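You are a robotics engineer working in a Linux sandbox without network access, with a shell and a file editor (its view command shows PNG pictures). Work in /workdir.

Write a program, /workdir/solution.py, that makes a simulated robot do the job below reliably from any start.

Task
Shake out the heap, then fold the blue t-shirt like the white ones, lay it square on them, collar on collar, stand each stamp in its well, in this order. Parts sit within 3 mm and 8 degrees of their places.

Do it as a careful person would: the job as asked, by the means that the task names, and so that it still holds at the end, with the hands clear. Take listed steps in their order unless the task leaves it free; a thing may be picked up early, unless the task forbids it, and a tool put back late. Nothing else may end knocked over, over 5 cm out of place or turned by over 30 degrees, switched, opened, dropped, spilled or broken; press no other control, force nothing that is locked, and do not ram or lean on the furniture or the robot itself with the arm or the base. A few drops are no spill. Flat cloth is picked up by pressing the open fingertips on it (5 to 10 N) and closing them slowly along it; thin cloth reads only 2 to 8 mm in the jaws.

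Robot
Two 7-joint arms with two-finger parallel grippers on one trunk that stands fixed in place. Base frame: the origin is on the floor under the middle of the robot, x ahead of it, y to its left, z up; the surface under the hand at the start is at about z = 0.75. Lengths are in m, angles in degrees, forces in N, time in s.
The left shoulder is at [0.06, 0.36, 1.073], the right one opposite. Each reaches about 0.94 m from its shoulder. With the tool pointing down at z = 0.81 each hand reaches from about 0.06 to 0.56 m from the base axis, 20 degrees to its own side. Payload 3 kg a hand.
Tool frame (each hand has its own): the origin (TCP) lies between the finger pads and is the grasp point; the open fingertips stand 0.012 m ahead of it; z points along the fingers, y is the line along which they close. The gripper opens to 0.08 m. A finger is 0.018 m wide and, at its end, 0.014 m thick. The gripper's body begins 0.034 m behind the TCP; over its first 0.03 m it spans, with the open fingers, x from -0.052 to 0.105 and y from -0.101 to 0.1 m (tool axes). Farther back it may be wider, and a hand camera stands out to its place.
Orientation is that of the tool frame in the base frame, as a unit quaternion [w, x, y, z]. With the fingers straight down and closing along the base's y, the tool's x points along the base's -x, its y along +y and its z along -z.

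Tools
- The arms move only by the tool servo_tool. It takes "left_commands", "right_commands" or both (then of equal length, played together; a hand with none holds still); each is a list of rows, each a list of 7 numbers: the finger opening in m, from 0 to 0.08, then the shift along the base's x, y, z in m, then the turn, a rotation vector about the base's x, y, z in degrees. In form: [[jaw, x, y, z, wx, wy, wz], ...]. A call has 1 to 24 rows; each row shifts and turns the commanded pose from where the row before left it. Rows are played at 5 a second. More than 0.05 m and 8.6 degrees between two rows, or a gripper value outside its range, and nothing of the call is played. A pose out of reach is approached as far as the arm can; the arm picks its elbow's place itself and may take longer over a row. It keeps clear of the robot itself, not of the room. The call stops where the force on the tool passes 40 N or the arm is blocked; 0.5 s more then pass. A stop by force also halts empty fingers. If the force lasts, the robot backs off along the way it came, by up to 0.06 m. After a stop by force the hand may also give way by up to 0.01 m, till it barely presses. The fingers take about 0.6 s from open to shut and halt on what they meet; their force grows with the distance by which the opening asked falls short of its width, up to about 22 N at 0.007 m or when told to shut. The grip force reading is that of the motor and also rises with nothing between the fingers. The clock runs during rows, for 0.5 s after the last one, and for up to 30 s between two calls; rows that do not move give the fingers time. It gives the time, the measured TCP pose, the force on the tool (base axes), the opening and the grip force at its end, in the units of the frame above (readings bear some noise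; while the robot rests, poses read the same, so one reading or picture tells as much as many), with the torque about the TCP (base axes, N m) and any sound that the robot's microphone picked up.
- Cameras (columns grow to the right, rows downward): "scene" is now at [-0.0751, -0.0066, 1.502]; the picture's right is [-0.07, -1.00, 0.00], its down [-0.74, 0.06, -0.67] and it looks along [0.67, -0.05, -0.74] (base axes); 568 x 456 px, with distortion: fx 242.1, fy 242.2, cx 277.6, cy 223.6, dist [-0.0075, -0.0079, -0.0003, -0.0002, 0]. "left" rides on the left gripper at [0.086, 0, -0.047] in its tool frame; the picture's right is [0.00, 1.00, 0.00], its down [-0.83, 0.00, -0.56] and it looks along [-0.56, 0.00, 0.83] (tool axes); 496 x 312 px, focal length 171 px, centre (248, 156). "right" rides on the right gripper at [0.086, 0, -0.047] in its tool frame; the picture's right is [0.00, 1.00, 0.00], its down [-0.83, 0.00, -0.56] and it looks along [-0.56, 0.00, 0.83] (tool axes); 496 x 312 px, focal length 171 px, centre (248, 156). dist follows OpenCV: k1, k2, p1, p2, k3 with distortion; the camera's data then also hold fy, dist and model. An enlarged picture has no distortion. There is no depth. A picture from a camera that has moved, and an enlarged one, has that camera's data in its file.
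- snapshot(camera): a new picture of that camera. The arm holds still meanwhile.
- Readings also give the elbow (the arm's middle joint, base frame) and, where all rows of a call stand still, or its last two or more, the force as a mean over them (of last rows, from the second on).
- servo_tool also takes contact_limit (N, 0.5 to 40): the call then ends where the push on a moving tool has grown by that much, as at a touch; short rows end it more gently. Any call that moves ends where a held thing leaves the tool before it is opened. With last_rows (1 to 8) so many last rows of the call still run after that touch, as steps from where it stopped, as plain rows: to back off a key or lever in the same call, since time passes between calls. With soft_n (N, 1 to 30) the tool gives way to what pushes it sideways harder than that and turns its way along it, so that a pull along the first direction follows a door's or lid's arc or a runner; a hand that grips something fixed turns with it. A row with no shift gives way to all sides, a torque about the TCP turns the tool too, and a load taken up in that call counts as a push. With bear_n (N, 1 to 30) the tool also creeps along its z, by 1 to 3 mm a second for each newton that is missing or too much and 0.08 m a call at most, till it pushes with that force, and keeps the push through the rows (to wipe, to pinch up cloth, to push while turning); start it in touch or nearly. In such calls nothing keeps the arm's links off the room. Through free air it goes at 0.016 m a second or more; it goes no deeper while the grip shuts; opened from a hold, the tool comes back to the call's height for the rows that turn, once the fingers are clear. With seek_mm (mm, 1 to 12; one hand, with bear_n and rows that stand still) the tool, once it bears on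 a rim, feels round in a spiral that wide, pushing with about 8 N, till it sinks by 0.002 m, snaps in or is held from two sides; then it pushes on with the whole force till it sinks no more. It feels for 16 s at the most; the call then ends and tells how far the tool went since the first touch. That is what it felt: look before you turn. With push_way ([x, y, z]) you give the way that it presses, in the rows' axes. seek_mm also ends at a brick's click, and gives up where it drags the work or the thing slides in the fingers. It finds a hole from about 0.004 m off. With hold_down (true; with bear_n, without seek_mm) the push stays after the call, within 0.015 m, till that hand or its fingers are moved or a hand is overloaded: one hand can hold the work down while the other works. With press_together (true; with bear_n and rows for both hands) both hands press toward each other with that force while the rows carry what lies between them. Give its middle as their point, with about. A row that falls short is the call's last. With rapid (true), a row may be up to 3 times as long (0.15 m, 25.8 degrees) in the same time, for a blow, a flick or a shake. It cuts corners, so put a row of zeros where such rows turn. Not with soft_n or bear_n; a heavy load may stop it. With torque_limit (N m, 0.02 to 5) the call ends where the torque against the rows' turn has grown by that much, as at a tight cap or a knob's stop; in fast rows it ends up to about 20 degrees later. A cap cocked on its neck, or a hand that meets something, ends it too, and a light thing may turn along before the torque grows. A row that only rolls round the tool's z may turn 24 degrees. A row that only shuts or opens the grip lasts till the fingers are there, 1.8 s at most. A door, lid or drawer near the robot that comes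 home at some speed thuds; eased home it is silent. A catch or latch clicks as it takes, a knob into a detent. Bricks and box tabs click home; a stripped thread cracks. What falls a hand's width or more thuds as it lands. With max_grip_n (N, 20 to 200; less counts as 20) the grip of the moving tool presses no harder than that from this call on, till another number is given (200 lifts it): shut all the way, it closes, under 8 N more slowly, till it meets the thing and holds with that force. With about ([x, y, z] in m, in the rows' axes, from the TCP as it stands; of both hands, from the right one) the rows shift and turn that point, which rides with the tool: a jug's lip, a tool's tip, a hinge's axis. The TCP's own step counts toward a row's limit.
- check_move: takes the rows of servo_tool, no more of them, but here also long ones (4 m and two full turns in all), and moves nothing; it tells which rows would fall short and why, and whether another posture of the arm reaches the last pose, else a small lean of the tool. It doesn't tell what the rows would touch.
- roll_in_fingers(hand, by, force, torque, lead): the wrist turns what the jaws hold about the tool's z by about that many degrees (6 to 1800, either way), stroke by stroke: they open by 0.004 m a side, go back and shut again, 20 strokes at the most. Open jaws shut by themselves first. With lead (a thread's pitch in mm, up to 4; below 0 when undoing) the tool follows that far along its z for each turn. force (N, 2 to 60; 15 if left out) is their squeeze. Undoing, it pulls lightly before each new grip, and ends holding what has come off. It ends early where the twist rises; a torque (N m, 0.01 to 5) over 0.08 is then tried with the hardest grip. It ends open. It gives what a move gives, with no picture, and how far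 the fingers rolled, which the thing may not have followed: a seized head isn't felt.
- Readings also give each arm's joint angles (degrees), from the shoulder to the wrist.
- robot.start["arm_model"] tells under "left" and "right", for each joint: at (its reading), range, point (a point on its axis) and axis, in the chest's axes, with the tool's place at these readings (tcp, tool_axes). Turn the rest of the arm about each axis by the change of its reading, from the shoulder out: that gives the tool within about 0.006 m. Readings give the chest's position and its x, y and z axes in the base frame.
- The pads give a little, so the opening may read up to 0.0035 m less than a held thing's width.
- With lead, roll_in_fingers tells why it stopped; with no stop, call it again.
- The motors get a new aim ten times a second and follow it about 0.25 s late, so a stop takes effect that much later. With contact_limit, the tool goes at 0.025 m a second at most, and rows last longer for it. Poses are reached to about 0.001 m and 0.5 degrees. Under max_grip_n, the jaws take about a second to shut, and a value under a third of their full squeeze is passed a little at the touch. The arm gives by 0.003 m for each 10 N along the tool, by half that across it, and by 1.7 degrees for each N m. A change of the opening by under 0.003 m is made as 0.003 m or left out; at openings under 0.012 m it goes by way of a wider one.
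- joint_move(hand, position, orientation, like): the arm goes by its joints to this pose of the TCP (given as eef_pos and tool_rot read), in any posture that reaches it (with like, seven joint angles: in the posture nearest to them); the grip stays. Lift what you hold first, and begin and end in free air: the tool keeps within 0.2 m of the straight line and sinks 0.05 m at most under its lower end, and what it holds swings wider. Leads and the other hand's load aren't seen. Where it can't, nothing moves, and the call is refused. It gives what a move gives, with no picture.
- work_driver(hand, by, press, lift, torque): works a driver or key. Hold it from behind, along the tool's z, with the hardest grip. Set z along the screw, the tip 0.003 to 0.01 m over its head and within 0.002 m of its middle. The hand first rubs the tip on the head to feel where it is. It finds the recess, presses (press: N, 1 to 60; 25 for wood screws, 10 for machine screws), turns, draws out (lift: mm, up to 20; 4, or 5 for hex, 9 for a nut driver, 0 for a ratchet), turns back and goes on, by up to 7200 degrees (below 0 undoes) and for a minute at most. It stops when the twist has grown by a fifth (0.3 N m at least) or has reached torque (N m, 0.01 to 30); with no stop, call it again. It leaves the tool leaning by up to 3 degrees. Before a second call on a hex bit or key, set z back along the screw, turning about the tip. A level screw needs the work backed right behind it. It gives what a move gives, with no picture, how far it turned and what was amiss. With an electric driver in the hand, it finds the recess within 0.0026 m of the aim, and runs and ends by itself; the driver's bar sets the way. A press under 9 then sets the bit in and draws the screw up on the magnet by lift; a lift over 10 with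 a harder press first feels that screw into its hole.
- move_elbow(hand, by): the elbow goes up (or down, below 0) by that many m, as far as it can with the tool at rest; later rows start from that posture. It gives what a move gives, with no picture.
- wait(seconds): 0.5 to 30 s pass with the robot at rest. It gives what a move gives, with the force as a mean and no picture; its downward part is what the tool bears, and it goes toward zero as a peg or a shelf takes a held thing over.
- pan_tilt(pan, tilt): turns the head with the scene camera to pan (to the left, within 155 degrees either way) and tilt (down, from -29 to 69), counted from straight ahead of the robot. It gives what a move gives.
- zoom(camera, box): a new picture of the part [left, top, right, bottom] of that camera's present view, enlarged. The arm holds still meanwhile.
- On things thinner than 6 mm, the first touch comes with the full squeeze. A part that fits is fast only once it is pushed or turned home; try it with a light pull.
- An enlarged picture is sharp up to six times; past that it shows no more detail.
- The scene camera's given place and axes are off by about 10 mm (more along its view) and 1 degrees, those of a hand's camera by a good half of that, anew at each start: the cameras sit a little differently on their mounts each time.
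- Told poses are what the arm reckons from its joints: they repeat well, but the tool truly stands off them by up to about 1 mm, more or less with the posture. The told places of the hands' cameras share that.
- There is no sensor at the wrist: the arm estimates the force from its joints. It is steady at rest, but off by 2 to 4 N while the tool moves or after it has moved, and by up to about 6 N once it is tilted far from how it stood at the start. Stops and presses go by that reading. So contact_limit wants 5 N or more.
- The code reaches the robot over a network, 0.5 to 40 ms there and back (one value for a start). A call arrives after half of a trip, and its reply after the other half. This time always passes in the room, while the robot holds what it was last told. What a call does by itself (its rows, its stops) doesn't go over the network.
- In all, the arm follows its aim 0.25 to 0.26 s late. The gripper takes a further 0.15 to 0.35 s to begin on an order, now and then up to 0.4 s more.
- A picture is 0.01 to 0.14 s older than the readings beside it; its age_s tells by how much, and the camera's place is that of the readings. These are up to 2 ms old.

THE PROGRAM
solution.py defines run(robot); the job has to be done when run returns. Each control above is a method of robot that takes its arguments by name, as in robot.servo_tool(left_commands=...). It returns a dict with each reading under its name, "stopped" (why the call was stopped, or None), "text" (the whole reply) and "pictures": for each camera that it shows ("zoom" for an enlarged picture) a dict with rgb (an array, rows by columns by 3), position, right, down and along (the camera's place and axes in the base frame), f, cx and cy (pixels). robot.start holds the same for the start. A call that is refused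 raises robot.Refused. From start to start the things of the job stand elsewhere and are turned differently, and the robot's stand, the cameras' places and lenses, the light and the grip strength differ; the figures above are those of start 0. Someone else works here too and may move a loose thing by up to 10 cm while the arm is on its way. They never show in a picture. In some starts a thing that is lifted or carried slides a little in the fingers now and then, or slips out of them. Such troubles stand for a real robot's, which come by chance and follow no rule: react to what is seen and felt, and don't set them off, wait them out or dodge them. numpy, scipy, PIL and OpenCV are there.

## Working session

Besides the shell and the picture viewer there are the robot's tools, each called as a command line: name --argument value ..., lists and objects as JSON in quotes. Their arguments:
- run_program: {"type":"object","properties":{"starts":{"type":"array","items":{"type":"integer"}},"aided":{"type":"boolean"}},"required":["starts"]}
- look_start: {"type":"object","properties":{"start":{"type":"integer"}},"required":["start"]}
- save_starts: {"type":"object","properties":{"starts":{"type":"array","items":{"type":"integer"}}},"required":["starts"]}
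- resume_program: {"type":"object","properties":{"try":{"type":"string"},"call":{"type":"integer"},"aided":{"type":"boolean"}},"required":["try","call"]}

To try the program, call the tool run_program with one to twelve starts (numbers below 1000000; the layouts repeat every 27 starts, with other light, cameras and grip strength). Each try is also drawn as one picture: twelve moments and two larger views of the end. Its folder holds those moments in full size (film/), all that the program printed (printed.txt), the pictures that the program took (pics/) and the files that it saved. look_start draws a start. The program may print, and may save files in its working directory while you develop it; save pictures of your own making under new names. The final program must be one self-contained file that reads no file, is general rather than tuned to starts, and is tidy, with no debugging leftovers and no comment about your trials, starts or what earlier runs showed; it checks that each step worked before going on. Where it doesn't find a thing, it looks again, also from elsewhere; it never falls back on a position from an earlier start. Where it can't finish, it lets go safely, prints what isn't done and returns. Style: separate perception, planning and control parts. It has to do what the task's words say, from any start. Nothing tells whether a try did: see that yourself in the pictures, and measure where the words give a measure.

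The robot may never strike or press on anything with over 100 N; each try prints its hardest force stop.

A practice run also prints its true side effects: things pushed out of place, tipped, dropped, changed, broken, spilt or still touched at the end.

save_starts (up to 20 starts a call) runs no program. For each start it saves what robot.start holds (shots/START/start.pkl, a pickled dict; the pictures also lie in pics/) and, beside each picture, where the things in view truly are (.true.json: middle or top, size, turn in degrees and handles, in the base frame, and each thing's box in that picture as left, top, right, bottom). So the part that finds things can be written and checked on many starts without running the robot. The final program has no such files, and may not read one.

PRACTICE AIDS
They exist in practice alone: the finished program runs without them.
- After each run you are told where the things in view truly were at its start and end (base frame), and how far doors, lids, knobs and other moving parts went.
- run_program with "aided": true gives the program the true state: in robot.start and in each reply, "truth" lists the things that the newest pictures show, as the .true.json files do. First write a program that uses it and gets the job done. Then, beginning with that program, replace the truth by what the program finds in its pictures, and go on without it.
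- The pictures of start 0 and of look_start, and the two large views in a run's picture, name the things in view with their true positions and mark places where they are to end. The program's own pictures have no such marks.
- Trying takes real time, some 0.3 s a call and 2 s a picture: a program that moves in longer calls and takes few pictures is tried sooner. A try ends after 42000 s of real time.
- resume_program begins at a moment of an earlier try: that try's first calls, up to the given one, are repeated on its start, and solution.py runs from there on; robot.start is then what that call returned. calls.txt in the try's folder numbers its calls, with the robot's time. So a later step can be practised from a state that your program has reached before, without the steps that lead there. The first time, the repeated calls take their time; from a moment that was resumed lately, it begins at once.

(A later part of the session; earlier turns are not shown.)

```bash
cd /workdir && cat src/e1_arms.py src/e2_survey.py src/e3_stamps.py
```

```text
class Trouble(Exception):
    """A step did not go as planned."""


class Arms:
    """Moves the hands along legs. A leg is a dict with the hands' goal poses and, if wanted,
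    step (m a row), spin (degrees a row) and rows (the least number of rows)."""

    def __init__(self, robot):
        self.robot, self.state = robot, dict(robot.start)
        self.pose = {}
        for hand in HANDS:
            tool = self.tool(hand)
            middle = heading(tool.p - SHOULDER[hand]) + (135 if hand == "left" else -135)
            self.pose[hand] = Pose(tool.p, middle, jaw=min(0.08, self.width(hand))).fitted(tool.p, tool.R)

    def tool(self, hand):
        w, x, y, z = self.state[hand + "_tool_rot"]
        return Body(self.state[hand + "_eef_pos"], Rotation.from_quat([x, y, z, w]).as_matrix())

    def width(self, hand):
        return self.state[hand + "_width"]

    def force(self, hand):
        return np.array(self.state[hand + "_wrist_force"])

    def call(self, name, **arguments):
        try:
            reply = getattr(self.robot, name)(**arguments)
        except self.robot.Refused as refusal:
            raise Trouble(f"the robot refused {name}: {refusal}") from refusal
        self.state.update({key: value for key, value in reply.items() if key != "pictures"})
        return reply

    def commands(self, path):
        rows, before = {hand + "_commands": [] for hand in path[0]}, dict(self.pose)
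        for poses in path:
            for hand, pose in poses.items():
                step = (pose.jaw, *(pose.p - before[hand].p), *turn_vector(pose.R @ before[hand].R.T))
                rows[hand + "_commands"].append([float(value) for value in step])
            before.update(poses)
        return rows

    def can(self, *legs):
        """Whether the robot expects to follow these legs in full."""
        path = sample_legs(self.pose, [{**leg, "step": 0.5, "spin": 60, "rows": 1} for leg in legs])
        try:
            text = self.call("check_move", **self.commands(path[:24]))["text"]
        except Trouble:
            return False
        if "would fall short" in text: LOG("   check:", text[:200])  #D
        return "would fall short" not in text

    def attempt(self, *legs, **options):
        """Plays the legs; False if the robot was stopped or fell short."""
        path = sample_legs(self.pose, legs)
        while path:
            part, path = path[:24], path[24:]
            rows = self.commands(part)
            table = np.concatenate(list(rows.values()))
            if np.linalg.norm(table[:, 1:4], axis=1).max() > 0.0499 or np.linalg.norm(table[:, 4:], axis=1).max() > 8.55:
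                rows["rapid"] = True
            stopped = self.call("servo_tool", **rows, **options)["stopped"]
            self.pose.update(part[-1])
            tools = {hand: self.tool(hand) for hand in part[-1]}
            short = [hand for hand, tool in tools.items() if np.linalg.norm(tool.p - self.pose[hand].p) > 0.014
                     or np.linalg.norm(turn_vector(tool.R @ self.pose[hand].R.T)) > 5]
            if stopped or short:
                LOG("   !!", short, str(stopped)[:110], [(t.p - self.pose[h].p).round(3) for h, t in tools.items()], TEXT(self.state))  #D
                for hand, tool in tools.items():
                    self.pose[hand] = self.pose[hand].fitted(tool.p, tool.R)
                return False
        return True

    def run(self, *legs, **options):
        if not self.attempt(*legs, **options):
            raise Trouble("a hand could not follow its path")

    def travel(self, still=0, **goals):
        """Brings hands to their goals through free air."""
        self.run(*travel_legs(self.pose, goals), *[goals] * still)

    def settle(self, hand, goal):
        """Brings the measured pose to the goal more closely than one move does."""
        for _ in range(4):
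            tool, aim = self.tool(hand), self.pose[hand]
            miss, twist = goal.p - tool.p, goal.R @ tool.R.T
            LOG("     settle", (miss * 1000).round(2), turn_vector(twist).round(2))  #D
            if np.linalg.norm(miss[:2]) < 0.00025 and abs(miss[2]) < 0.001 and np.linalg.norm(turn_vector(twist)) < 0.4:
                return
            self.run({hand: aim.fitted(aim.p + miss, twist @ aim.R), "rows": 2})

    def lift_elbows(self):
        for hand in HANDS:
            sag = arm_joints(hand, self.pose[hand])[0][2] - self.state[hand + "_elbow"][2]
            if sag > 0.04:
                self.call("move_elbow", hand=hand, by=float(sag))
                LOG("   elbow", hand, round(sag, 3), STATE(self))  #D

    def let_go(self):
        """Puts down whatever the hands hold, opens them and raises them."""
        for hand in HANDS:
            pose = self.pose[hand]
            if pose.jaw < 0.002 and pose.p[2] > TABLE + 0.07 and self.width(hand) > 0.001:
                self.attempt({hand: pose.but(z=TABLE + 0.12 if pose.p[2] > TABLE + 0.12 else None)})
                self.attempt({hand: self.pose[hand].but(z=TABLE + 0.04)}, contact_limit=6)
        for hand in HANDS:
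            opened = self.pose[hand].but(jaw=max(self.pose[hand].jaw, 0.04))
            self.attempt({hand: opened}, {hand: opened.but(z=max(opened.p[2], TRAVEL_HEIGHT))})

    def park(self, *hands):
        self.travel(**{hand: parking_pose(hand, self.pose[hand]) for hand in hands or HANDS})
        self.lift_elbows()


class Eyes:
    """Takes enlarged pictures of places, with the cameras' measured mounts."""

    def __init__(self, arms):
        self.arms = arms
        self.mounts = {camera: np.zeros(6) for camera in (*HANDS, "scene")}
        self.whole = {camera: View(arms.call("snapshot", camera=camera)["pictures"][camera], camera)
                      for camera in self.mounts}
        self.in_tool = {hand: relative(arms.tool(hand), Body(*self.whole[hand].told)) for hand in HANDS}

    def see(self, camera, point, size):
        """A view of the given size in metres around a point, from where the camera is."""
        whole = self.whole[camera]
        if camera in HANDS:
            place = combined(self.arms.tool(camera), self.in_tool[camera])
            whole.told = (place.p, place.R)
        whole.remount(self.mounts[camera])
        full = np.array(whole.rgb.shape[1::-1])
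        half = full * np.clip(size * whole.scale(point) / full[1], 1 / 6, 1) / 2
        middle = np.clip(whole.pixels(point), half, full - half)
        box = [int(round(value)) for value in (*(middle - half), *(middle + half))]
        picture = self.arms.call("zoom", camera=camera, box=box)["pictures"]["zoom"]
        KEEP(self, camera, picture)  #D
        return View(picture, camera, self.mounts[camera])

    def look(self, hand, point, size, height, side=0.0, az=None):
        """Brings a hand's camera over a point and takes a view of it."""
        arms = self.arms
        present = arms.pose[hand] if az is None else arms.pose[hand].but(az=az)
        other = HANDS[hand == "left"]
        other_arm = arm_balls(other, arms.pose[other])[0] + [0, 0, 0, 0.05]
        for pose in viewing_poses(hand, point, height, side, present, other_arm)[:30:3]:
            if arms.can(*travel_legs(arms.pose, {hand: pose})):
                arms.travel(still=2, **{hand: pose})
                return self.see(hand, point, size)
        raise Trouble("no view from the hand's camera can be reached")
class Table:
    """What is where: found by looking, and kept up to date."""

    def __init__(self, arms, eyes):
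        self.arms, self.eyes = arms, eyes
        self.holder = self.pile = self.edge = self.board_side = None
        self.stamps, self.seated = {}, set()

    def search(self, spot, hand, near=None):
        """Looks for something: where it was, with the scene camera, then with a hand's camera all over its side."""
        if near is not None and (found := spot(self.eyes.look(hand, near, 0.5, 0.34))) is not None:
            return found
        side = 1 if hand == "left" else -1
        for x, y in ((0.65, 0.2 if side > 0 else -0.5), (0.6, 0.0 if side > 0 else -0.3)):
            if (found := spot(self.eyes.see("scene", np.array([x, y, TABLE]), 0.55))) is not None:
                return found
        for x, y in product((0.6, 0.75, 0.45), (0.2, 0.4, 0.0) if side > 0 else (-0.5, -0.3, -0.7)):
            with suppress(Trouble):
                if (found := spot(self.eyes.look(hand, np.array([x, y, TABLE]), 0.5, 0.34))) is not None:
                    return found
        raise Trouble("the stamp holder was not found" if side > 0 else "the pile of white shirts was not found")

    def measure_mount(self, hand, marks, body, sight):
        """Views a marked body from several sides and works out how the hand's camera sits; returns the body."""
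        for _ in range(3):
            self.eyes.mounts[hand], sightings = np.zeros(6), []
            first = heading(body.p - SHOULDER[hand]) + (200 if hand == "left" else -200)
            for swing, height, side in ((0, 0.21, 30), (0, 0.21, -30), (90, 0.17, 0), (180, 0.3, 12), (180, 0.2, -25)):
                view = self.eyes.look(hand, body.p, 0.3, height, side, first - np.sign(first) * swing)
                if (seen := sight(view)) is not None:
                    body = seen[0]
                    sightings.append((view, seen[1]))
            if len(sightings) >= 4:
                mount, body, miss = calibrate(on_floor(marks), body, sightings)
                LOG("mount", hand, len(sightings), mount.round(4), body.p.round(4), turn_vector(body.R).round(1), round(miss, 2))  #D
                if miss < 2.5:
                    self.eyes.mounts[hand] = mount
                    return body
        raise Trouble(f"the {hand} camera could not be calibrated")

    def survey(self):
        def wells(view):
            if (rough := spot_holder(view)) is not None:
                holder, share = fit_holder([view], rough)
                return (holder, view.pixels(holder.world(on_floor(WELLS)))) if share > 0.6 else None

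        self.arms.park()
        self.pile = self.measure_mount("right", PRINT, self.search(spot_pile, "right")[0], spot_pile)
        self.pile = Body(at_height(self.pile.p, PILE_TOP), turn(heading(self.pile.R[:, 0]) * UP))
        self.arms.park("right")
        self.holder = self.measure_mount("left", WELLS, self.search(spot_holder, "left"), wells)
        for back in (0.18, 0.26, 0.12):
            view = self.eyes.look("left", at_height(self.holder.p - [back, 0.08, 0], TABLE), 1.0, 0.36, az=160)
            self.edge = find_table_edge(view, self.holder.p[1] + np.linspace(-0.25, 0.1, 30))
            if self.edge is not None:
                self.board_side = find_board_side(view, self.holder)
                LOG("edge", self.edge, "board", self.board_side)  #D
                return
        raise Trouble("the table's edge was not found")

    def find_holder(self):
        """Measures the holder's pose anew; returns the views that it was measured in."""
        for again in range(3):
            if again:
                self.holder = self.search(lambda view: spot_holder(view, self.seated), "left", self.holder.p)
            views = [self.eyes.look("left", self.holder.p, 0.22, 0.21, side) for side in (-18, 18)]
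            standing = [well_poses(colour, self.holder, -WELL_DEPTH)[0] for colour in self.seated]
            holder, share = fit_holder(views, self.holder, standing)
            LOG("  holder", holder.p.round(4), turn_vector(holder.R).round(1), round(share, 2))  #D
            if share > 0.55:
                self.holder = holder
                self.stamps.update({colour: well_poses(colour, holder, -WELL_DEPTH)[0] for colour in self.seated})
                return views
        raise Trouble("the stamp holder could not be measured")

    def inspect_stamp(self, colour, near):
        """The stamp's pose from close views around a place, or None."""
        for _ in range(2):
            views = [self.eyes.look("left", near, 0.15, 0.19, side) for side in (-24, 24)]
            fits = [fit_stamp(colour, views, ball, self.holder) for ball, _ in find_knobs(colour, views, near, 0.12)]
            if not fits:
                return None
            stamp, share = max(fits, key=lambda fit: fit[1])
            LOG("  inspect", colour, stamp.p.round(4), round(stamp.tilt), round(share, 2), TRUE(self.arms, colour, stamp))  #D
            if share > 0.55:
                return stamp
            near = at_height(stamp.world(BALL / 2), TABLE + 0.025)
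        return None

    def overviews(self, middle):
        return [self.eyes.look("left", at_height(middle, TABLE), 0.45, 0.34, side, az=90) for side in (-16, 16)]

    def find_stamp(self, colour, views=None):
        """Looks for a stamp where it was last, then in overviews of ever more of the table."""
        last = self.stamps.get(colour)
        stamp = last and self.inspect_stamp(colour, last.world(BALL / 2))
        board = np.array([self.edge + 0.16, self.board_side + 0.09, TABLE])
        middles = [last.p] if last else [board]
        middles += [board + [x, y, 0] for x, y in product((0, 0.2), (0, -0.2, 0.2))]
        while stamp is None and middles:
            middle = middles.pop(0)
            with suppress(Trouble):
                views = views or self.overviews(middle)
                for ball, _ in find_knobs(colour, views, middle, 0.32):
                    stamp = stamp or self.inspect_stamp(colour, at_height(ball, TABLE + 0.025))
            views = None
        if stamp is None:
            raise Trouble(f"the {colour} stamp was not found")
        self.stamps[colour] = stamp
        return stamp

    def obstacles(self, but=None):
        pile = np.c_[pile_outline(self.pile) - 0.015 * UP, np.full(len(pile_outline(self.pile)), 0.015)]
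        return np.vstack([stamp_balls(stamp for colour, stamp in self.stamps.items() if colour != but),
                          holder_balls(self.holder), pile])
class StampWork:
    """Stands stamps aside and in their wells, with the left hand."""

    def __init__(self, table):
        self.table, self.arms, self.eyes = table, table.arms, table.eyes

    def take(self, colour, goals):
        """Takes a stamp by its knob and carries it over one of the goals.

        Returns its pose in the hand and the pose that puts it down, or None if it was moved or lost."""
        arms, stamp = self.arms, self.table.stamps[colour]
        for grasp, put in stamp_moves("left", colour, stamp, goals, self.table.obstacles(colour), arms.pose["left"])[:25]:
            over = grasp.but(by=0.04 * (UP if stamp.tilt > 55 else stamp.R[:, 2]))
            carry = [{"left": pose.but(jaw=0), "spin": 12} for pose in
                     (over, over.but(z=TRAVEL_HEIGHT), put.but(z=TRAVEL_HEIGHT), put.but(by=0.02 * UP))]
            if arms.can(*travel_legs(arms.pose, {"left": over}), {"left": grasp}, *carry, {"left": put}):
                break
        else:
            raise Trouble(f"the {colour} stamp cannot be reached")
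        LOG("  take", colour, "grasp", np.round([grasp.az, grasp.lean, grasp.roll]), "put", np.round([put.az, put.lean, put.roll]), put.p.round(3))  #D
        arms.travel(still=1, left=over)
        view = self.eyes.see("left", stamp.world(BALL / 2), 0.1)
        seen, share = refit_stamp(colour, [view], stamp, self.table.holder)
        LOG("    over", round(share, 2), ((seen.world(BALL) - stamp.world(BALL)) * 1000).round(1))  #D
        if share < 0.4 or np.linalg.norm(seen.world(BALL) - stamp.world(BALL)) > 0.006:
            return None
        arms.run({"left": grasp, "step": 0.015}, {"left": grasp})
        held = relative(arms.tool("left"), stamp)
        arms.run({"left": grasp.but(jaw=0)}, *carry)
        LOG("    carried", STATE(arms))  #D
        return (held, put.but(jaw=0)) if arms.width("left") > 0.008 else None

    def release(self):
        opened = self.arms.pose["left"].but(jaw=KNOB_JAW)
        self.arms.run({"left": opened, "rows": 2}, {"left": opened.but(z=TRAVEL_HEIGHT), "step": 0.03})
        self.arms.lift_elbows()

    def in_hand(self, colour, held):
        """The held stamp's pose in the hand as its camera sees it, or None if it is not there."""
        tool = self.arms.tool("left")
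        stamp = combined(tool, held)
        view = self.eyes.see("left", stamp.world(BALL / 3), 0.085)
        for slide in (0, 0.004, 0.008):
            start = Body(stamp.p - slide * UP, stamp.R)
            seen, share = refit_stamp(colour, [view], start, self.table.holder, (0.004, 0.002, 0.001, 0.001))
            LOG("    in hand", round(share, 2), ((relative(tool, seen).p - held.p) * 1000).round(2), turn_vector(relative(tool, seen).R @ held.R.T).round(1))  #D
            if share > 0.55:
                return relative(tool, seen)
        return None

    def stand_aside(self, colour):
        """Stands a stamp upright on bare table, away from where the shirt is folded."""
        table = self.table
        middle = np.array([table.edge + 0.2, table.board_side + 0.26])
        views = [self.eyes.look("left", at_height(middle, TABLE), 0.45, 0.34, az=90)]
        others = table.obstacles(colour)
        spots = [middle + [x, y] for y in (0, 0.025, -0.02) for x in (0, 0.07, -0.07, 0.14, 0.035, -0.035, 0.21, -0.12)]
        spots += [np.array([table.edge + x, table.board_side + y]) for x in (0.41, 0.45) for y in (0.18, 0.12, 0.06)]
        spots = [spot for spot in spots if is_bare(views, spot, 0.04)
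                 and (np.linalg.norm(others[:, :2] - spot, axis=1) - others[:, 3]).min() > 0.04]
        if not spots:
            raise Trouble("there is no free place to stand a stamp")
        goals = [Body(at_height(spot, TABLE + 0.001), turn(angle * UP)) for spot in spots[:2] for angle in range(0, 360, 30)]
        if (taken := self.take(colour, goals)) is not None:
            held, put = taken
            self.arms.attempt({"left": put, "step": 0.005}, contact_limit=7)
            ball = combined(self.arms.tool("left"), held).world(BALL / 3)
            table.stamps[colour] = Body(at_height(ball, TABLE), np.eye(3))
        self.release()

    def clear_the_way(self):
        """Moves the stamps that the shirt or the hands would brush against."""
        table = self.table
        views = table.overviews([table.edge + 0.16, table.board_side + 0.09])
        for colour in WELLS:
            with suppress(Trouble):
                table.find_stamp(colour, views)
        for colour in sorted(table.stamps, key=lambda c: table.stamps[c].tilt):
            for _ in range(3):
                if table.stamps[colour].world(BALL / 2)[1] > table.board_side + 0.07:
                    break
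                try:
                    self.stand_aside(colour)
                    table.find_stamp(colour)
                except Trouble as trouble:
                    LOG("TROUBLE", trouble)  #D
                    self.arms.let_go()

    def insert(self, colour):
        """Takes an upright stamp, lines it up with its well by eye and lowers it in."""
        arms, table = self.arms, self.table
        taken = self.take(colour, well_poses(colour, table.holder))
        held = taken and taken[0]
        for height, nudge in ((0.02, None), *((0.003, n) for n in (0, 0, 0.0006, -0.0006, 0.0012, -0.0012))):
            held = held and self.in_hand(colour, held)
            if held is None:
                break
            stamp = combined(arms.tool("left"), held)
            others = [stamp] + [table.stamps[other] for other in table.seated]
            holder, share = fit_holder([self.eyes.see("left", table.holder.p, 0.2)], table.holder, others)
            LOG("    holder", round(share, 2), ((holder.p - table.holder.p) * 1000).round(2), turn_vector(holder.R @ table.holder.R.T).round(1))  #D
            if share < 0.4:
                break
            goal = max(well_poses(colour, holder, 0.003), key=lambda pose: np.trace(pose.R.T @ stamp.R))
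            goal.p += (nudge or 0) * arms.tool("left").R[:, 0]
            arms.settle("left", pose_for(goal, held, arms.pose["left"]))
            if nudge is None:
                continue
            above = arms.pose["left"]
            arms.attempt({"left": above.but(by=-(0.002 + WELL_DEPTH) * holder.R[:, 2]), "step": 0.0015}, contact_limit=6)
            depth = -holder.local(combined(arms.tool("left"), held).p)[2]
            LOG("    depth", round(depth * 1000, 1), arms.force("left"))  #D
            if depth > WELL_DEPTH - 0.003:
                table.stamps[colour] = combined(arms.tool("left"), held)
                self.release()
                return
            arms.run({"left": above, "rows": 3})
        if arms.width("left") > 0.008 and arms.pose["left"].jaw == 0:
            self.put_back(colour, held or taken[0])
        self.release()

    def put_back(self, colour, held):
        put = pose_for(self.table.stamps[colour], held, self.arms.pose["left"])
        put = max((put.but(az=put.az + 360 * k) for k in (-1, 0, 1)), key=lambda pose: wrist_room("left", pose))
        self.arms.travel(left=put.but(by=0.02 * UP))
        self.arms.attempt({"left": put, "step": 0.004}, contact_limit=7)

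    def seat(self, colour):
        """Works on a stamp till it is seen to stand in its well."""
        table = self.table
        for _ in range(7):
            try:
                table.seated.discard(colour)
                table.find_holder()
                stamp = table.find_stamp(colour)
                LOG("  local", colour, (relative(table.holder, stamp).p - at_height(WELLS[colour], 0)).round(4))  #D
                if is_seated(colour, stamp, table.holder):
                    table.seated.add(colour)
                    return
                if stamp.tilt > 55:
                    self.stand_aside(colour)
                else:
                    self.insert(colour)
            except Trouble as trouble:
                LOG("TROUBLE", trouble)  #D
                self.arms.let_go()
```

run_program --starts '[0,4,9,10,14,16,17,21,24,25,5,7]' --aided true

```text
start 0: the program ran to its end; ended at 845 s after 1206 calls; force stops 0; side effects: none; picture: runs/009_start0/film.png
truly, at the start (base frame, m): blue t-shirt middle [0.595, -0.238, 0.782], its own corners (two of the hem, then the upper outer ends) [[0.68, -0.224, 0.752], [0.604, -0.243, 0.751], [0.547, -0.14, 0.751], [0.652, -0.312, 0.751]], the middle of its top edge [0.505, -0.211, 0.752], 20% lying open; stamp holder middle [0.646, 0.126, 0.768], turned -90.0 degrees; round stamp middle [0.434, 0.042, 0.784], turned -55.0 degrees; square stamp middle [0.528, 0.112, 0.784], turned 146.0 degrees; triangular stamp middle [0.465, 0.124, 0.784], turned -115.0 degrees; hexagonal stamp middle [0.544, -0.021, 0.764], turned -147.0 degrees; oval stamp middle [0.44, 0.236, 0.775], turned 153.0 degrees; stamp board middle [0.576, 0.126, 0.754], turned -90.0 degrees; folded white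 t-shirt middle [0.588, -0.493, 0.781], turned -83.0 degrees; folded white t-shirt middle [0.59, -0.497, 0.76], turned -85.0 degrees
truly, at the end (base frame, m): blue t-shirt middle [0.595, -0.238, 0.782], its own corners (two of the hem, then the upper outer ends) [[0.68, -0.224, 0.752], [0.604, -0.243, 0.751], [0.547, -0.14, 0.751], [0.652, -0.312, 0.751]], the middle of its top edge [0.505, -0.211, 0.752], 20% lying open; stamp holder middle [0.648, 0.124, 0.768], turned -90.0 degrees; round stamp middle [0.672, 0.179, 0.792], turned -48.0 degrees; square stamp middle [0.673, 0.123, 0.792], turned -180.0 degrees; triangular stamp middle [0.674, 0.067, 0.792], turned -90.0 degrees; hexagonal stamp middle [0.622, 0.153, 0.792], turned 90.0 degrees; oval stamp middle [0.622, 0.095, 0.792], turned 88.0 degrees; folded white t-shirt middle [0.588, -0.493, 0.781], turned -83.0 degrees; folded white t-shirt middle [0.59, -0.497, 0.76], turned -85.0 degrees

start 4: the program ran to its end; ended at 890 s after 1356 calls; force stops 2, the hardest at 58 N; side effects: none; picture: runs/009_start4/film.png
truly, at the start (base frame, m): blue t-shirt middle [0.595, -0.088, 0.782], its own corners (two of the hem, then the upper outer ends) [[0.68, -0.073, 0.752], [0.604, -0.093, 0.751], [0.547, 0.01, 0.751], [0.652, -0.162, 0.751]], the middle of its top edge [0.506, -0.061, 0.752], 20% lying open; stamp holder middle [0.646, 0.276, 0.768], turned -90.0 degrees; round stamp middle [0.42, 0.124, 0.765], turned -176.0 degrees; square stamp middle [0.532, 0.365, 0.784], turned 111.0 degrees; triangular stamp middle [0.51, 0.207, 0.784], turned -90.0 degrees; hexagonal stamp middle [0.55, 0.26, 0.784], turned 11.0 degrees; oval stamp middle [0.427, 0.256, 0.784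], turned -75.0 degrees; stamp board middle [0.576, 0.276, 0.754], turned -90.0 degrees; folded white t-shirt middle [0.581, -0.42, 0.781], turned -80.0 degrees
truly, at the end (base frame, m): blue t-shirt middle [0.595, -0.088, 0.782], its own corners (two of the hem, then the upper outer ends) [[0.68, -0.073, 0.752], [0.604, -0.093, 0.751], [0.547, 0.01, 0.751], [0.652, -0.162, 0.751]], the middle of its top edge [0.506, -0.061, 0.752], 20% lying open; stamp holder middle [0.644, 0.279, 0.768], turned -89.0 degrees; round stamp middle [0.42, 0.124, 0.765], turned -176.0 degrees; square stamp middle [0.669, 0.279, 0.792], turned 91.0 degrees; triangular stamp middle [0.671, 0.223, 0.792], turned -89.0 degrees; hexagonal stamp middle [0.617, 0.307, 0.792], turned 31.0 degrees; oval stamp middle [0.619, 0.249, 0.792], turned -89.0 degrees; folded white t-shirt middle [0.581, -0.42, 0.781], turned -80.0 degrees; folded white t-shirt middle [0.583, -0.422, 0.76], turned -82.0 degrees; stamp board middle [0.579, 0.276, 0.754], turned -90.0 degrees

start 9: the program ran to its end; ended at 514 s after 730 calls; force stops 0; side effects: stamp triangular on the floor; picture: runs/009_start9/film.png
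truly, at the start (base frame, m): blue t-shirt middle [0.645, -0.288, 0.782], its own corners (two of the hem, then the upper outer ends) [[0.73, -0.273, 0.752], [0.654, -0.293, 0.751], [0.597, -0.19, 0.751], [0.702, -0.362, 0.751]], the middle of its top edge [0.556, -0.261, 0.752], 20% lying open; stamp holder middle [0.696, 0.076, 0.768], turned -90.0 degrees; round stamp middle [0.551, -0.078, 0.765], turned 3.0 degrees; square stamp middle [0.47, -0.13, 0.775], turned 107.0 degrees; triangular stamp middle [0.55, 0.075, 0.784], turned -80.0 degrees; hexagonal stamp middle [0.5, 0.015, 0.784], turned 89.0 degrees; oval stamp middle [0.572, 0.144, 0.784], turned 83.0 degrees; stamp board middle [0.626, 0.076, 0.754], turned -90.0 degrees; folded white t-shirt middle [0.613, -0.533, 0.781], turned -68.0 degrees; folded white t-shirt middle [0.615, -0.54, 0.76], turned -71.0 degrees
truly, at the end (base frame, m): blue t-shirt middle [0.645, -0.288, 0.782], its own corners (two of the hem, then the upper outer ends) [[0.73, -0.273, 0.752], [0.654, -0.293, 0.751], [0.597, -0.19, 0.751], [0.702, -0.362, 0.751]], the middle of its top edge [0.556, -0.261, 0.752], 20% lying open; stamp holder middle [0.695, 0.077, 0.768], turned -90.0 degrees; round stamp middle [0.721, 0.133, 0.792], turned -31.0 degrees; square stamp middle [0.72, 0.076, 0.792], turned 90.0 degrees; triangular stamp middle [0.55, -0.676, 0.026], turned 52.0 degrees; hexagonal stamp middle [0.67, 0.106, 0.792], turned 89.0 degrees; oval stamp middle [0.67, 0.048, 0.792], turned 90.0 degrees; folded white t-shirt middle [0.613, -0.533, 0.781], turned -68.0 degrees; folded white t-shirt middle [0.615, -0.54, 0.76], turned -71.0 degrees

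start 10: the program ran to its end; ended at 517 s after 690 calls; force stops 0; side effects: none; picture: runs/009_start10/film.png
truly, at the start (base frame, m): blue t-shirt middle [0.645, -0.138, 0.782], its own corners (two of the hem, then the upper outer ends) [[0.73, -0.124, 0.752], [0.654, -0.143, 0.751], [0.597, -0.04, 0.751], [0.702, -0.212, 0.751]], the middle of its top edge [0.556, -0.111, 0.752], 20% lying open; stamp holder middle [0.696, 0.226, 0.768], turned -90.0 degrees; round stamp middle [0.481, 0.073, 0.765], turned 177.0 degrees; square stamp middle [0.45, 0.24, 0.779], turned 170.0 degrees; triangular stamp middle [0.515, 0.224, 0.784], turned -115.0 degrees; hexagonal stamp middle [0.607, 0.157, 0.784], turned 75.0 degrees; oval stamp middle [0.595, 0.287, 0.784], turned -170.0 degrees; stamp board middle [0.626, 0.226, 0.754], turned -90.0 degrees; folded white t-shirt middle [0.627, -0.434, 0.781], turned -80.0 degrees; folded white t-shirt middle [0.629, -0.436, 0.76], turned -83.0 degrees
truly, at the end (base frame, m): blue t-shirt middle [0.645, -0.138, 0.782], its own corners (two of the hem, then the upper outer ends) [[0.73, -0.124, 0.752], [0.654, -0.143, 0.751], [0.597, -0.04, 0.751], [0.702, -0.212, 0.751]], the middle of its top edge [0.556, -0.111, 0.752], 20% lying open; stamp holder middle [0.702, 0.233, 0.768], turned -92.0 degrees; round stamp middle [0.729, 0.288, 0.792], turned -168.0 degrees; square stamp middle [0.728, 0.232, 0.792], turned 179.0 degrees; triangular stamp middle [0.727, 0.176, 0.792], turned -92.0 degrees; hexagonal stamp middle [0.677, 0.263, 0.792], turned 28.0 degrees; oval stamp middle [0.676, 0.204, 0.792], turned 86.0 degrees; folded white t-shirt middle [0.627, -0.434, 0.781], turned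 -80.0 degrees; folded white t-shirt middle [0.629, -0.436, 0.76], turned -83.0 degrees; stamp board middle [0.628, 0.227, 0.754], turned -90.0 degrees

start 14: the program ran to its end; ended at 649 s after 826 calls; force stops 1, the hardest at 44 N; side effects: none; picture: runs/009_start14/film.png
truly, at the start (base frame, m): blue t-shirt middle [0.695, -0.238, 0.782], its own corners (two of the hem, then the upper outer ends) [[0.78, -0.224, 0.752], [0.704, -0.243, 0.751], [0.647, -0.14, 0.751], [0.752, -0.312, 0.751]], the middle of its top edge [0.605, -0.211, 0.752], 20% lying open; stamp holder middle [0.746, 0.126, 0.768], turned -90.0 degrees; round stamp middle [0.542, 0.042, 0.784], turned -37.0 degrees; square stamp middle [0.657, 0.196, 0.784], turned -7.0 degrees; triangular stamp middle [0.655, -0.026, 0.767], turned 10.0 degrees; hexagonal stamp middle [0.565, 0.21, 0.784], turned 27.0 degrees; oval stamp middle [0.479, 0.12, 0.761], turned 121.0 degrees; stamp board middle [0.676, 0.126, 0.754], turned -90.0 degrees; folded white t-shirt middle [0.714, -0.523, 0.781], turned -61.0 degrees; folded white t-shirt middle [0.716, -0.534, 0.76], turned -63.0 degrees
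truly, at the end (base frame, m): blue t-shirt middle [0.695, -0.238, 0.782], its own corners (two of the hem, then the upper outer ends) [[0.78, -0.224, 0.752], [0.704, -0.243, 0.751], [0.647, -0.14, 0.751], [0.752, -0.312, 0.751]], the middle of its top edge [0.605, -0.211, 0.752], 20% lying open; stamp holder middle [0.743, 0.128, 0.768], turned -91.0 degrees; round stamp middle [0.77, 0.184, 0.792], turned -33.0 degrees; square stamp middle [0.768, 0.128, 0.792], turned -2.0 degrees; triangular stamp middle [0.761, 0.078, 0.797], turned 28.0 degrees; hexagonal stamp middle [0.718, 0.158, 0.792], turned 28.0 degrees; oval stamp middle [0.716, 0.1, 0.792], turned 87.0 degrees; folded white t-shirt middle [0.714, -0.523, 0.781], turned -61.0 degrees; folded white t-shirt middle [0.716, -0.534, 0.76], turned -63.0 degrees

start 16: the program ran to its end; ended at 359 s after 472 calls; force stops 0; side effects: none; picture: runs/009_start16/film.png
truly, at the start (base frame, m): blue t-shirt middle [0.695, -0.088, 0.782], its own corners (two of the hem, then the upper outer ends) [[0.78, -0.073, 0.752], [0.704, -0.093, 0.751], [0.647, 0.01, 0.751], [0.752, -0.162, 0.751]], the middle of its top edge [0.606, -0.061, 0.752], 20% lying open; stamp holder middle [0.659, 0.39, 0.766], turned 90.0 degrees; round stamp middle [0.538, 0.184, 0.784], turned 92.0 degrees; square stamp middle [0.609, 0.272, 0.784], turned 3.0 degrees; triangular stamp middle [0.502, 0.306, 0.775], turned 88.0 degrees; hexagonal stamp middle [0.56, 0.367, 0.784], turned 76.0 degrees; oval stamp middle [0.671, 0.149, 0.762], turned -121.0 degrees; stamp board middle [0.676, 0.276, 0.754], turned -90.0 degrees
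truly, at the end (base frame, m): blue t-shirt middle [0.695, -0.088, 0.782], its own corners (two of the hem, then the upper outer ends) [[0.78, -0.073, 0.752], [0.704, -0.093, 0.751], [0.647, 0.01, 0.751], [0.752, -0.162, 0.751]], the middle of its top edge [0.606, -0.061, 0.752], 20% lying open; stamp holder middle [0.66, 0.391, 0.766], turned 90.0 degrees; round stamp middle [0.635, 0.338, 0.795], turned 74.0 degrees; square stamp middle [0.635, 0.394, 0.791], turned 0.0 degrees; triangular stamp middle [0.634, 0.45, 0.786], turned 90.0 degrees; hexagonal stamp middle [0.686, 0.365, 0.793], turned 90.0 degrees; oval stamp middle [0.686, 0.422, 0.788], turned 91.0 degrees; folded white t-shirt middle [0.68, -0.457, 0.781], turned -62.0 degrees; folded white t-shirt middle [0.682, -0.468, 0.76], turned -64.0 degrees; stamp board middle [0.676, 0.276, 0.754], turned -90.0 degrees

start 17: the program ran to its end; ended at 879 s after 1072 calls; force stops 2, the hardest at 41 N; side effects: none; picture: runs/009_start17/film.png
truly, at the start (base frame, m): blue t-shirt middle [0.545, -0.238, 0.782], its own corners (two of the hem, then the upper outer ends) [[0.63, -0.223, 0.752], [0.554, -0.243, 0.751], [0.497, -0.14, 0.751], [0.602, -0.312, 0.751]], the middle of its top edge [0.456, -0.211, 0.752], 20% lying open; stamp holder middle [0.596, 0.126, 0.768], turned -90.0 degrees; round stamp middle [0.474, 0.217, 0.784], turned 178.0 degrees; square stamp middle [0.527, -0.025, 0.763], turned -163.0 degrees; triangular stamp middle [0.375, 0.131, 0.784], turned -135.0 degrees; hexagonal stamp middle [0.398, 0.283, 0.764], turned -154.0 degrees; oval stamp middle [0.412, -0.008, 0.762], turned 134.0 degrees; stamp board middle [0.526, 0.126, 0.754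], turned -90.0 degrees; folded white t-shirt middle [0.531, -0.509, 0.781], turned -69.0 degrees; folded white t-shirt middle [0.533, -0.516, 0.76], turned -71.0 degrees
truly, at the end (base frame, m): blue t-shirt middle [0.545, -0.238, 0.782], its own corners (two of the hem, then the upper outer ends) [[0.63, -0.223, 0.752], [0.554, -0.243, 0.751], [0.497, -0.14, 0.751], [0.602, -0.312, 0.751]], the middle of its top edge [0.456, -0.211, 0.752], 20% lying open; stamp holder middle [0.607, 0.124, 0.768], turned -89.0 degrees; round stamp middle [0.631, 0.181, 0.792], turned -178.0 degrees; square stamp middle [0.632, 0.125, 0.792], turned -179.0 degrees; triangular stamp middle [0.639, 0.068, 0.796], turned -86.0 degrees; hexagonal stamp middle [0.398, 0.283, 0.764], turned -154.0 degrees; oval stamp middle [0.412, -0.008, 0.762], turned 134.0 degrees; folded white t-shirt middle [0.531, -0.509, 0.781], turned -69.0 degrees; folded white t-shirt middle [0.533, -0.516, 0.76], turned -71.0 degrees

start 21: the program ran to its end; ended at 531 s after 653 calls; force stops 0; side effects: none; picture: runs/009_start21/film.png
truly, at the start (base frame, m): blue t-shirt middle [0.495, -0.238, 0.782], its own corners (two of the hem, then the upper outer ends) [[0.58, -0.223, 0.752], [0.504, -0.243, 0.751], [0.447, -0.14, 0.751], [0.552, -0.312, 0.751]], the middle of its top edge [0.406, -0.211, 0.752], 20% lying open; stamp holder middle [0.546, 0.126, 0.768], turned -90.0 degrees; round stamp middle [0.336, 0.01, 0.779], turned 37.0 degrees; square stamp middle [0.432, 0.192, 0.784], turned 88.0 degrees; triangular stamp middle [0.347, 0.086, 0.784], turned 8.0 degrees; hexagonal stamp middle [0.413, 0.014, 0.78], turned 141.0 degrees; oval stamp middle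 [0.411, 0.118, 0.784], turned 151.0 degrees; stamp board middle [0.476, 0.126, 0.754], turned -90.0 degrees; folded white t-shirt middle [0.472, -0.611, 0.781], turned -71.0 degrees; folded white t-shirt middle [0.475, -0.616, 0.76], turned -74.0 degrees
truly, at the end (base frame, m): blue t-shirt middle [0.495, -0.238, 0.782], its own corners (two of the hem, then the upper outer ends) [[0.58, -0.223, 0.752], [0.504, -0.243, 0.751], [0.447, -0.14, 0.751], [0.552, -0.312, 0.751]], the middle of its top edge [0.406, -0.211, 0.752], 20% lying open; stamp holder middle [0.548, 0.125, 0.768], turned -90.0 degrees; round stamp middle [0.573, 0.18, 0.792], turned 44.0 degrees; square stamp middle [0.573, 0.124, 0.792], turned 90.0 degrees; triangular stamp middle [0.566, 0.073, 0.792], turned 30.0 degrees; hexagonal stamp middle [0.522, 0.154, 0.792], turned 150.0 degrees; oval stamp middle [0.522, 0.096, 0.792], turned 89.0 degrees; folded white t-shirt middle [0.472, -0.611, 0.781], turned -71.0 degrees; folded white t-shirt middle [0.475, -0.616, 0.76], turned -74.0 degrees

start 24: the program ran to its end; ended at 530 s after 653 calls; force stops 0; side effects: none; picture: runs/009_start24/film.png
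truly, at the start (base frame, m): blue t-shirt middle [0.597, -0.27, 0.782], its own corners (two of the hem, then the upper outer ends) [[0.512, -0.285, 0.752], [0.588, -0.265, 0.751], [0.645, -0.368, 0.751], [0.54, -0.196, 0.751]], the middle of its top edge [0.686, -0.297, 0.752], 20% lying open; stamp holder middle [0.646, 0.076, 0.768], turned -90.0 degrees; round stamp middle [0.403, -0.02, 0.779], turned -20.0 degrees; square stamp middle [0.406, 0.224, 0.763], turned -159.0 degrees; triangular stamp middle [0.403, 0.06, 0.779], turned 103.0 degrees; hexagonal stamp middle [0.496, 0.075, 0.784], turned 40.0 degrees; oval stamp middle [0.46, -0.06, 0.762], turned 118.0 degrees; stamp board middle [0.576, 0.076, 0.754], turned -90.0 degrees; folded white t-shirt middle [0.596, -0.62, 0.781], turned -61.0 degrees; folded white t-shirt middle [0.598, -0.632, 0.76], turned -64.0 degrees
truly, at the end (base frame, m): blue t-shirt middle [0.597, -0.27, 0.782], its own corners (two of the hem, then the upper outer ends) [[0.512, -0.285, 0.752], [0.588, -0.265, 0.751], [0.645, -0.368, 0.751], [0.54, -0.196, 0.751]], the middle of its top edge [0.686, -0.297, 0.752], 20% lying open; stamp holder middle [0.646, 0.076, 0.768], turned -90.0 degrees; round stamp middle [0.671, 0.132, 0.792], turned -8.0 degrees; square stamp middle [0.67, 0.075, 0.792], turned 180.0 degrees; triangular stamp middle [0.664, 0.016, 0.792], turned 150.0 degrees; hexagonal stamp middle [0.62, 0.105, 0.792], turned 30.0 degrees; oval stamp middle [0.62, 0.047, 0.792], turned 87.0 degrees; folded white t-shirt middle [0.596, -0.62, 0.781], turned -61.0 degrees; folded white t-shirt middle [0.598, -0.632, 0.76], turned -64.0 degrees

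start 25: the program ran to its end; ended at 634 s after 924 calls; force stops 0; side effects: none; picture: runs/009_start25/film.png
truly, at the start (base frame, m): blue t-shirt middle [0.495, -0.288, 0.782], its own corners (two of the hem, then the upper outer ends) [[0.58, -0.273, 0.752], [0.504, -0.293, 0.751], [0.447, -0.19, 0.751], [0.552, -0.362, 0.751]], the middle of its top edge [0.406, -0.261, 0.752], 20% lying open; stamp holder middle [0.546, 0.076, 0.768], turned -90.0 degrees; round stamp middle [0.403, -0.039, 0.775], turned 163.0 degrees; square stamp middle [0.439, 0.17, 0.784], turned -108.0 degrees; triangular stamp middle [0.337, 0.053, 0.784], turned -121.0 degrees; hexagonal stamp middle [0.428, 0.067, 0.784], turned -34.0 degrees; oval stamp middle [0.353, 0.227, 0.762], turned 153.0 degrees; stamp board middle [0.476, 0.076, 0.754], turned -90.0 degrees; folded white t-shirt middle [0.499, -0.591, 0.781], turned -98.0 degrees; folded white t-shirt middle [0.496, -0.604, 0.76], turned -101.0 degrees
truly, at the end (base frame, m): blue t-shirt middle [0.495, -0.288, 0.782], its own corners (two of the hem, then the upper outer ends) [[0.58, -0.273, 0.752], [0.504, -0.293, 0.751], [0.447, -0.19, 0.751], [0.552, -0.362, 0.751]], the middle of its top edge [0.406, -0.261, 0.752], 20% lying open; stamp holder middle [0.546, 0.075, 0.768], turned -90.0 degrees; round stamp middle [0.572, 0.132, 0.792], turned 166.0 degrees; square stamp middle [0.571, 0.075, 0.792], turned -89.0 degrees; triangular stamp middle [0.572, 0.019, 0.792], turned -89.0 degrees; hexagonal stamp middle [0.52, 0.105, 0.792], turned -30.0 degrees; oval stamp middle [0.52, 0.047, 0.792], turned 89.0 degrees; folded white t-shirt middle [0.499, -0.591, 0.781], turned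 -98.0 degrees; folded white t-shirt middle [0.496, -0.604, 0.76], turned -101.0 degrees

start 5: the program ran to its end; ended at 915 s after 1292 calls; force stops 2, the hardest at 73 N; side effects: none; picture: runs/009_start5/film.png
truly, at the start (base frame, m): blue t-shirt middle [0.647, -0.12, 0.782], its own corners (two of the hem, then the upper outer ends) [[0.562, -0.135, 0.752], [0.638, -0.115, 0.751], [0.695, -0.218, 0.751], [0.59, -0.046, 0.751]], the middle of its top edge [0.736, -0.147, 0.752], 20% lying open; stamp holder middle [0.696, 0.226, 0.768], turned -90.0 degrees; round stamp middle [0.597, 0.07, 0.765], turned -161.0 degrees; square stamp middle [0.584, 0.258, 0.784], turned -70.0 degrees; triangular stamp middle [0.512, 0.152, 0.784], turned 162.0 degrees; hexagonal stamp middle [0.475, 0.224, 0.784], turned 17.0 degrees; oval stamp middle [0.453, 0.308, 0.78], turned 16.0 degrees; stamp board middle [0.626, 0.226, 0.754], turned -90.0 degrees; folded white t-shirt middle [0.63, -0.411, 0.781], turned -114.0 degrees; folded white t-shirt middle [0.624, -0.413, 0.76], turned -117.0 degrees
truly, at the end (base frame, m): blue t-shirt middle [0.647, -0.12, 0.782], its own corners (two of the hem, then the upper outer ends) [[0.562, -0.135, 0.752], [0.638, -0.115, 0.751], [0.695, -0.218, 0.751], [0.59, -0.046, 0.751]], the middle of its top edge [0.736, -0.147, 0.752], 20% lying open; stamp holder middle [0.695, 0.226, 0.768], turned -91.0 degrees; round stamp middle [0.597, 0.07, 0.765], turned -161.0 degrees; square stamp middle [0.72, 0.225, 0.792], turned -90.0 degrees; triangular stamp middle [0.713, 0.165, 0.792], turned 149.0 degrees; hexagonal stamp middle [0.67, 0.256, 0.792], turned 29.0 degrees; oval stamp middle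 [0.669, 0.197, 0.792], turned 89.0 degrees; folded white t-shirt middle [0.63, -0.411, 0.781], turned -114.0 degrees; folded white t-shirt middle [0.624, -0.413, 0.76], turned -117.0 degrees; stamp board middle [0.626, 0.226, 0.754], turned -90.0 degrees

start 7: the program ran to its end; ended at 706 s after 1038 calls; force stops 0; side effects: stamp round on the floor; picture: runs/009_start7/film.png
truly, at the start (base frame, m): blue t-shirt middle [0.595, -0.238, 0.782], its own corners (two of the hem, then the upper outer ends) [[0.68, -0.223, 0.752], [0.604, -0.243, 0.751], [0.547, -0.14, 0.751], [0.652, -0.312, 0.751]], the middle of its top edge [0.506, -0.211, 0.752], 20% lying open; stamp holder middle [0.646, 0.126, 0.768], turned -90.0 degrees; round stamp middle [0.427, 0.048, 0.784], turned -133.0 degrees; square stamp middle [0.53, 0.213, 0.784], turned 34.0 degrees; triangular stamp middle [0.521, 0.143, 0.784], turned 62.0 degrees; hexagonal stamp middle [0.508, -0.021, 0.764], turned -36.0 degrees; oval stamp middle [0.48, 0.283, 0.762], turned 173.0 degrees; stamp board middle [0.576, 0.126, 0.754], turned -90.0 degrees
truly, at the end (base frame, m): blue t-shirt middle [0.595, -0.238, 0.782], its own corners (two of the hem, then the upper outer ends) [[0.68, -0.223, 0.752], [0.604, -0.243, 0.751], [0.547, -0.14, 0.751], [0.652, -0.312, 0.751]], the middle of its top edge [0.506, -0.211, 0.752], 20% lying open; stamp holder middle [0.646, 0.126, 0.768], turned -90.0 degrees; round stamp middle [0.394, 0.398, 0.015], turned -143.0 degrees; square stamp middle [0.671, 0.126, 0.792], turned 0.0 degrees; triangular stamp middle [0.664, 0.073, 0.792], turned 30.0 degrees; hexagonal stamp middle [0.507, -0.023, 0.764], turned -43.0 degrees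; oval stamp middle [0.479, 0.283, 0.762], turned 174.0 degrees; folded white t-shirt middle [0.572, -0.588, 0.781], turned -57.0 degrees; folded white t-shirt middle [0.574, -0.599, 0.76], turned -60.0 degrees
```

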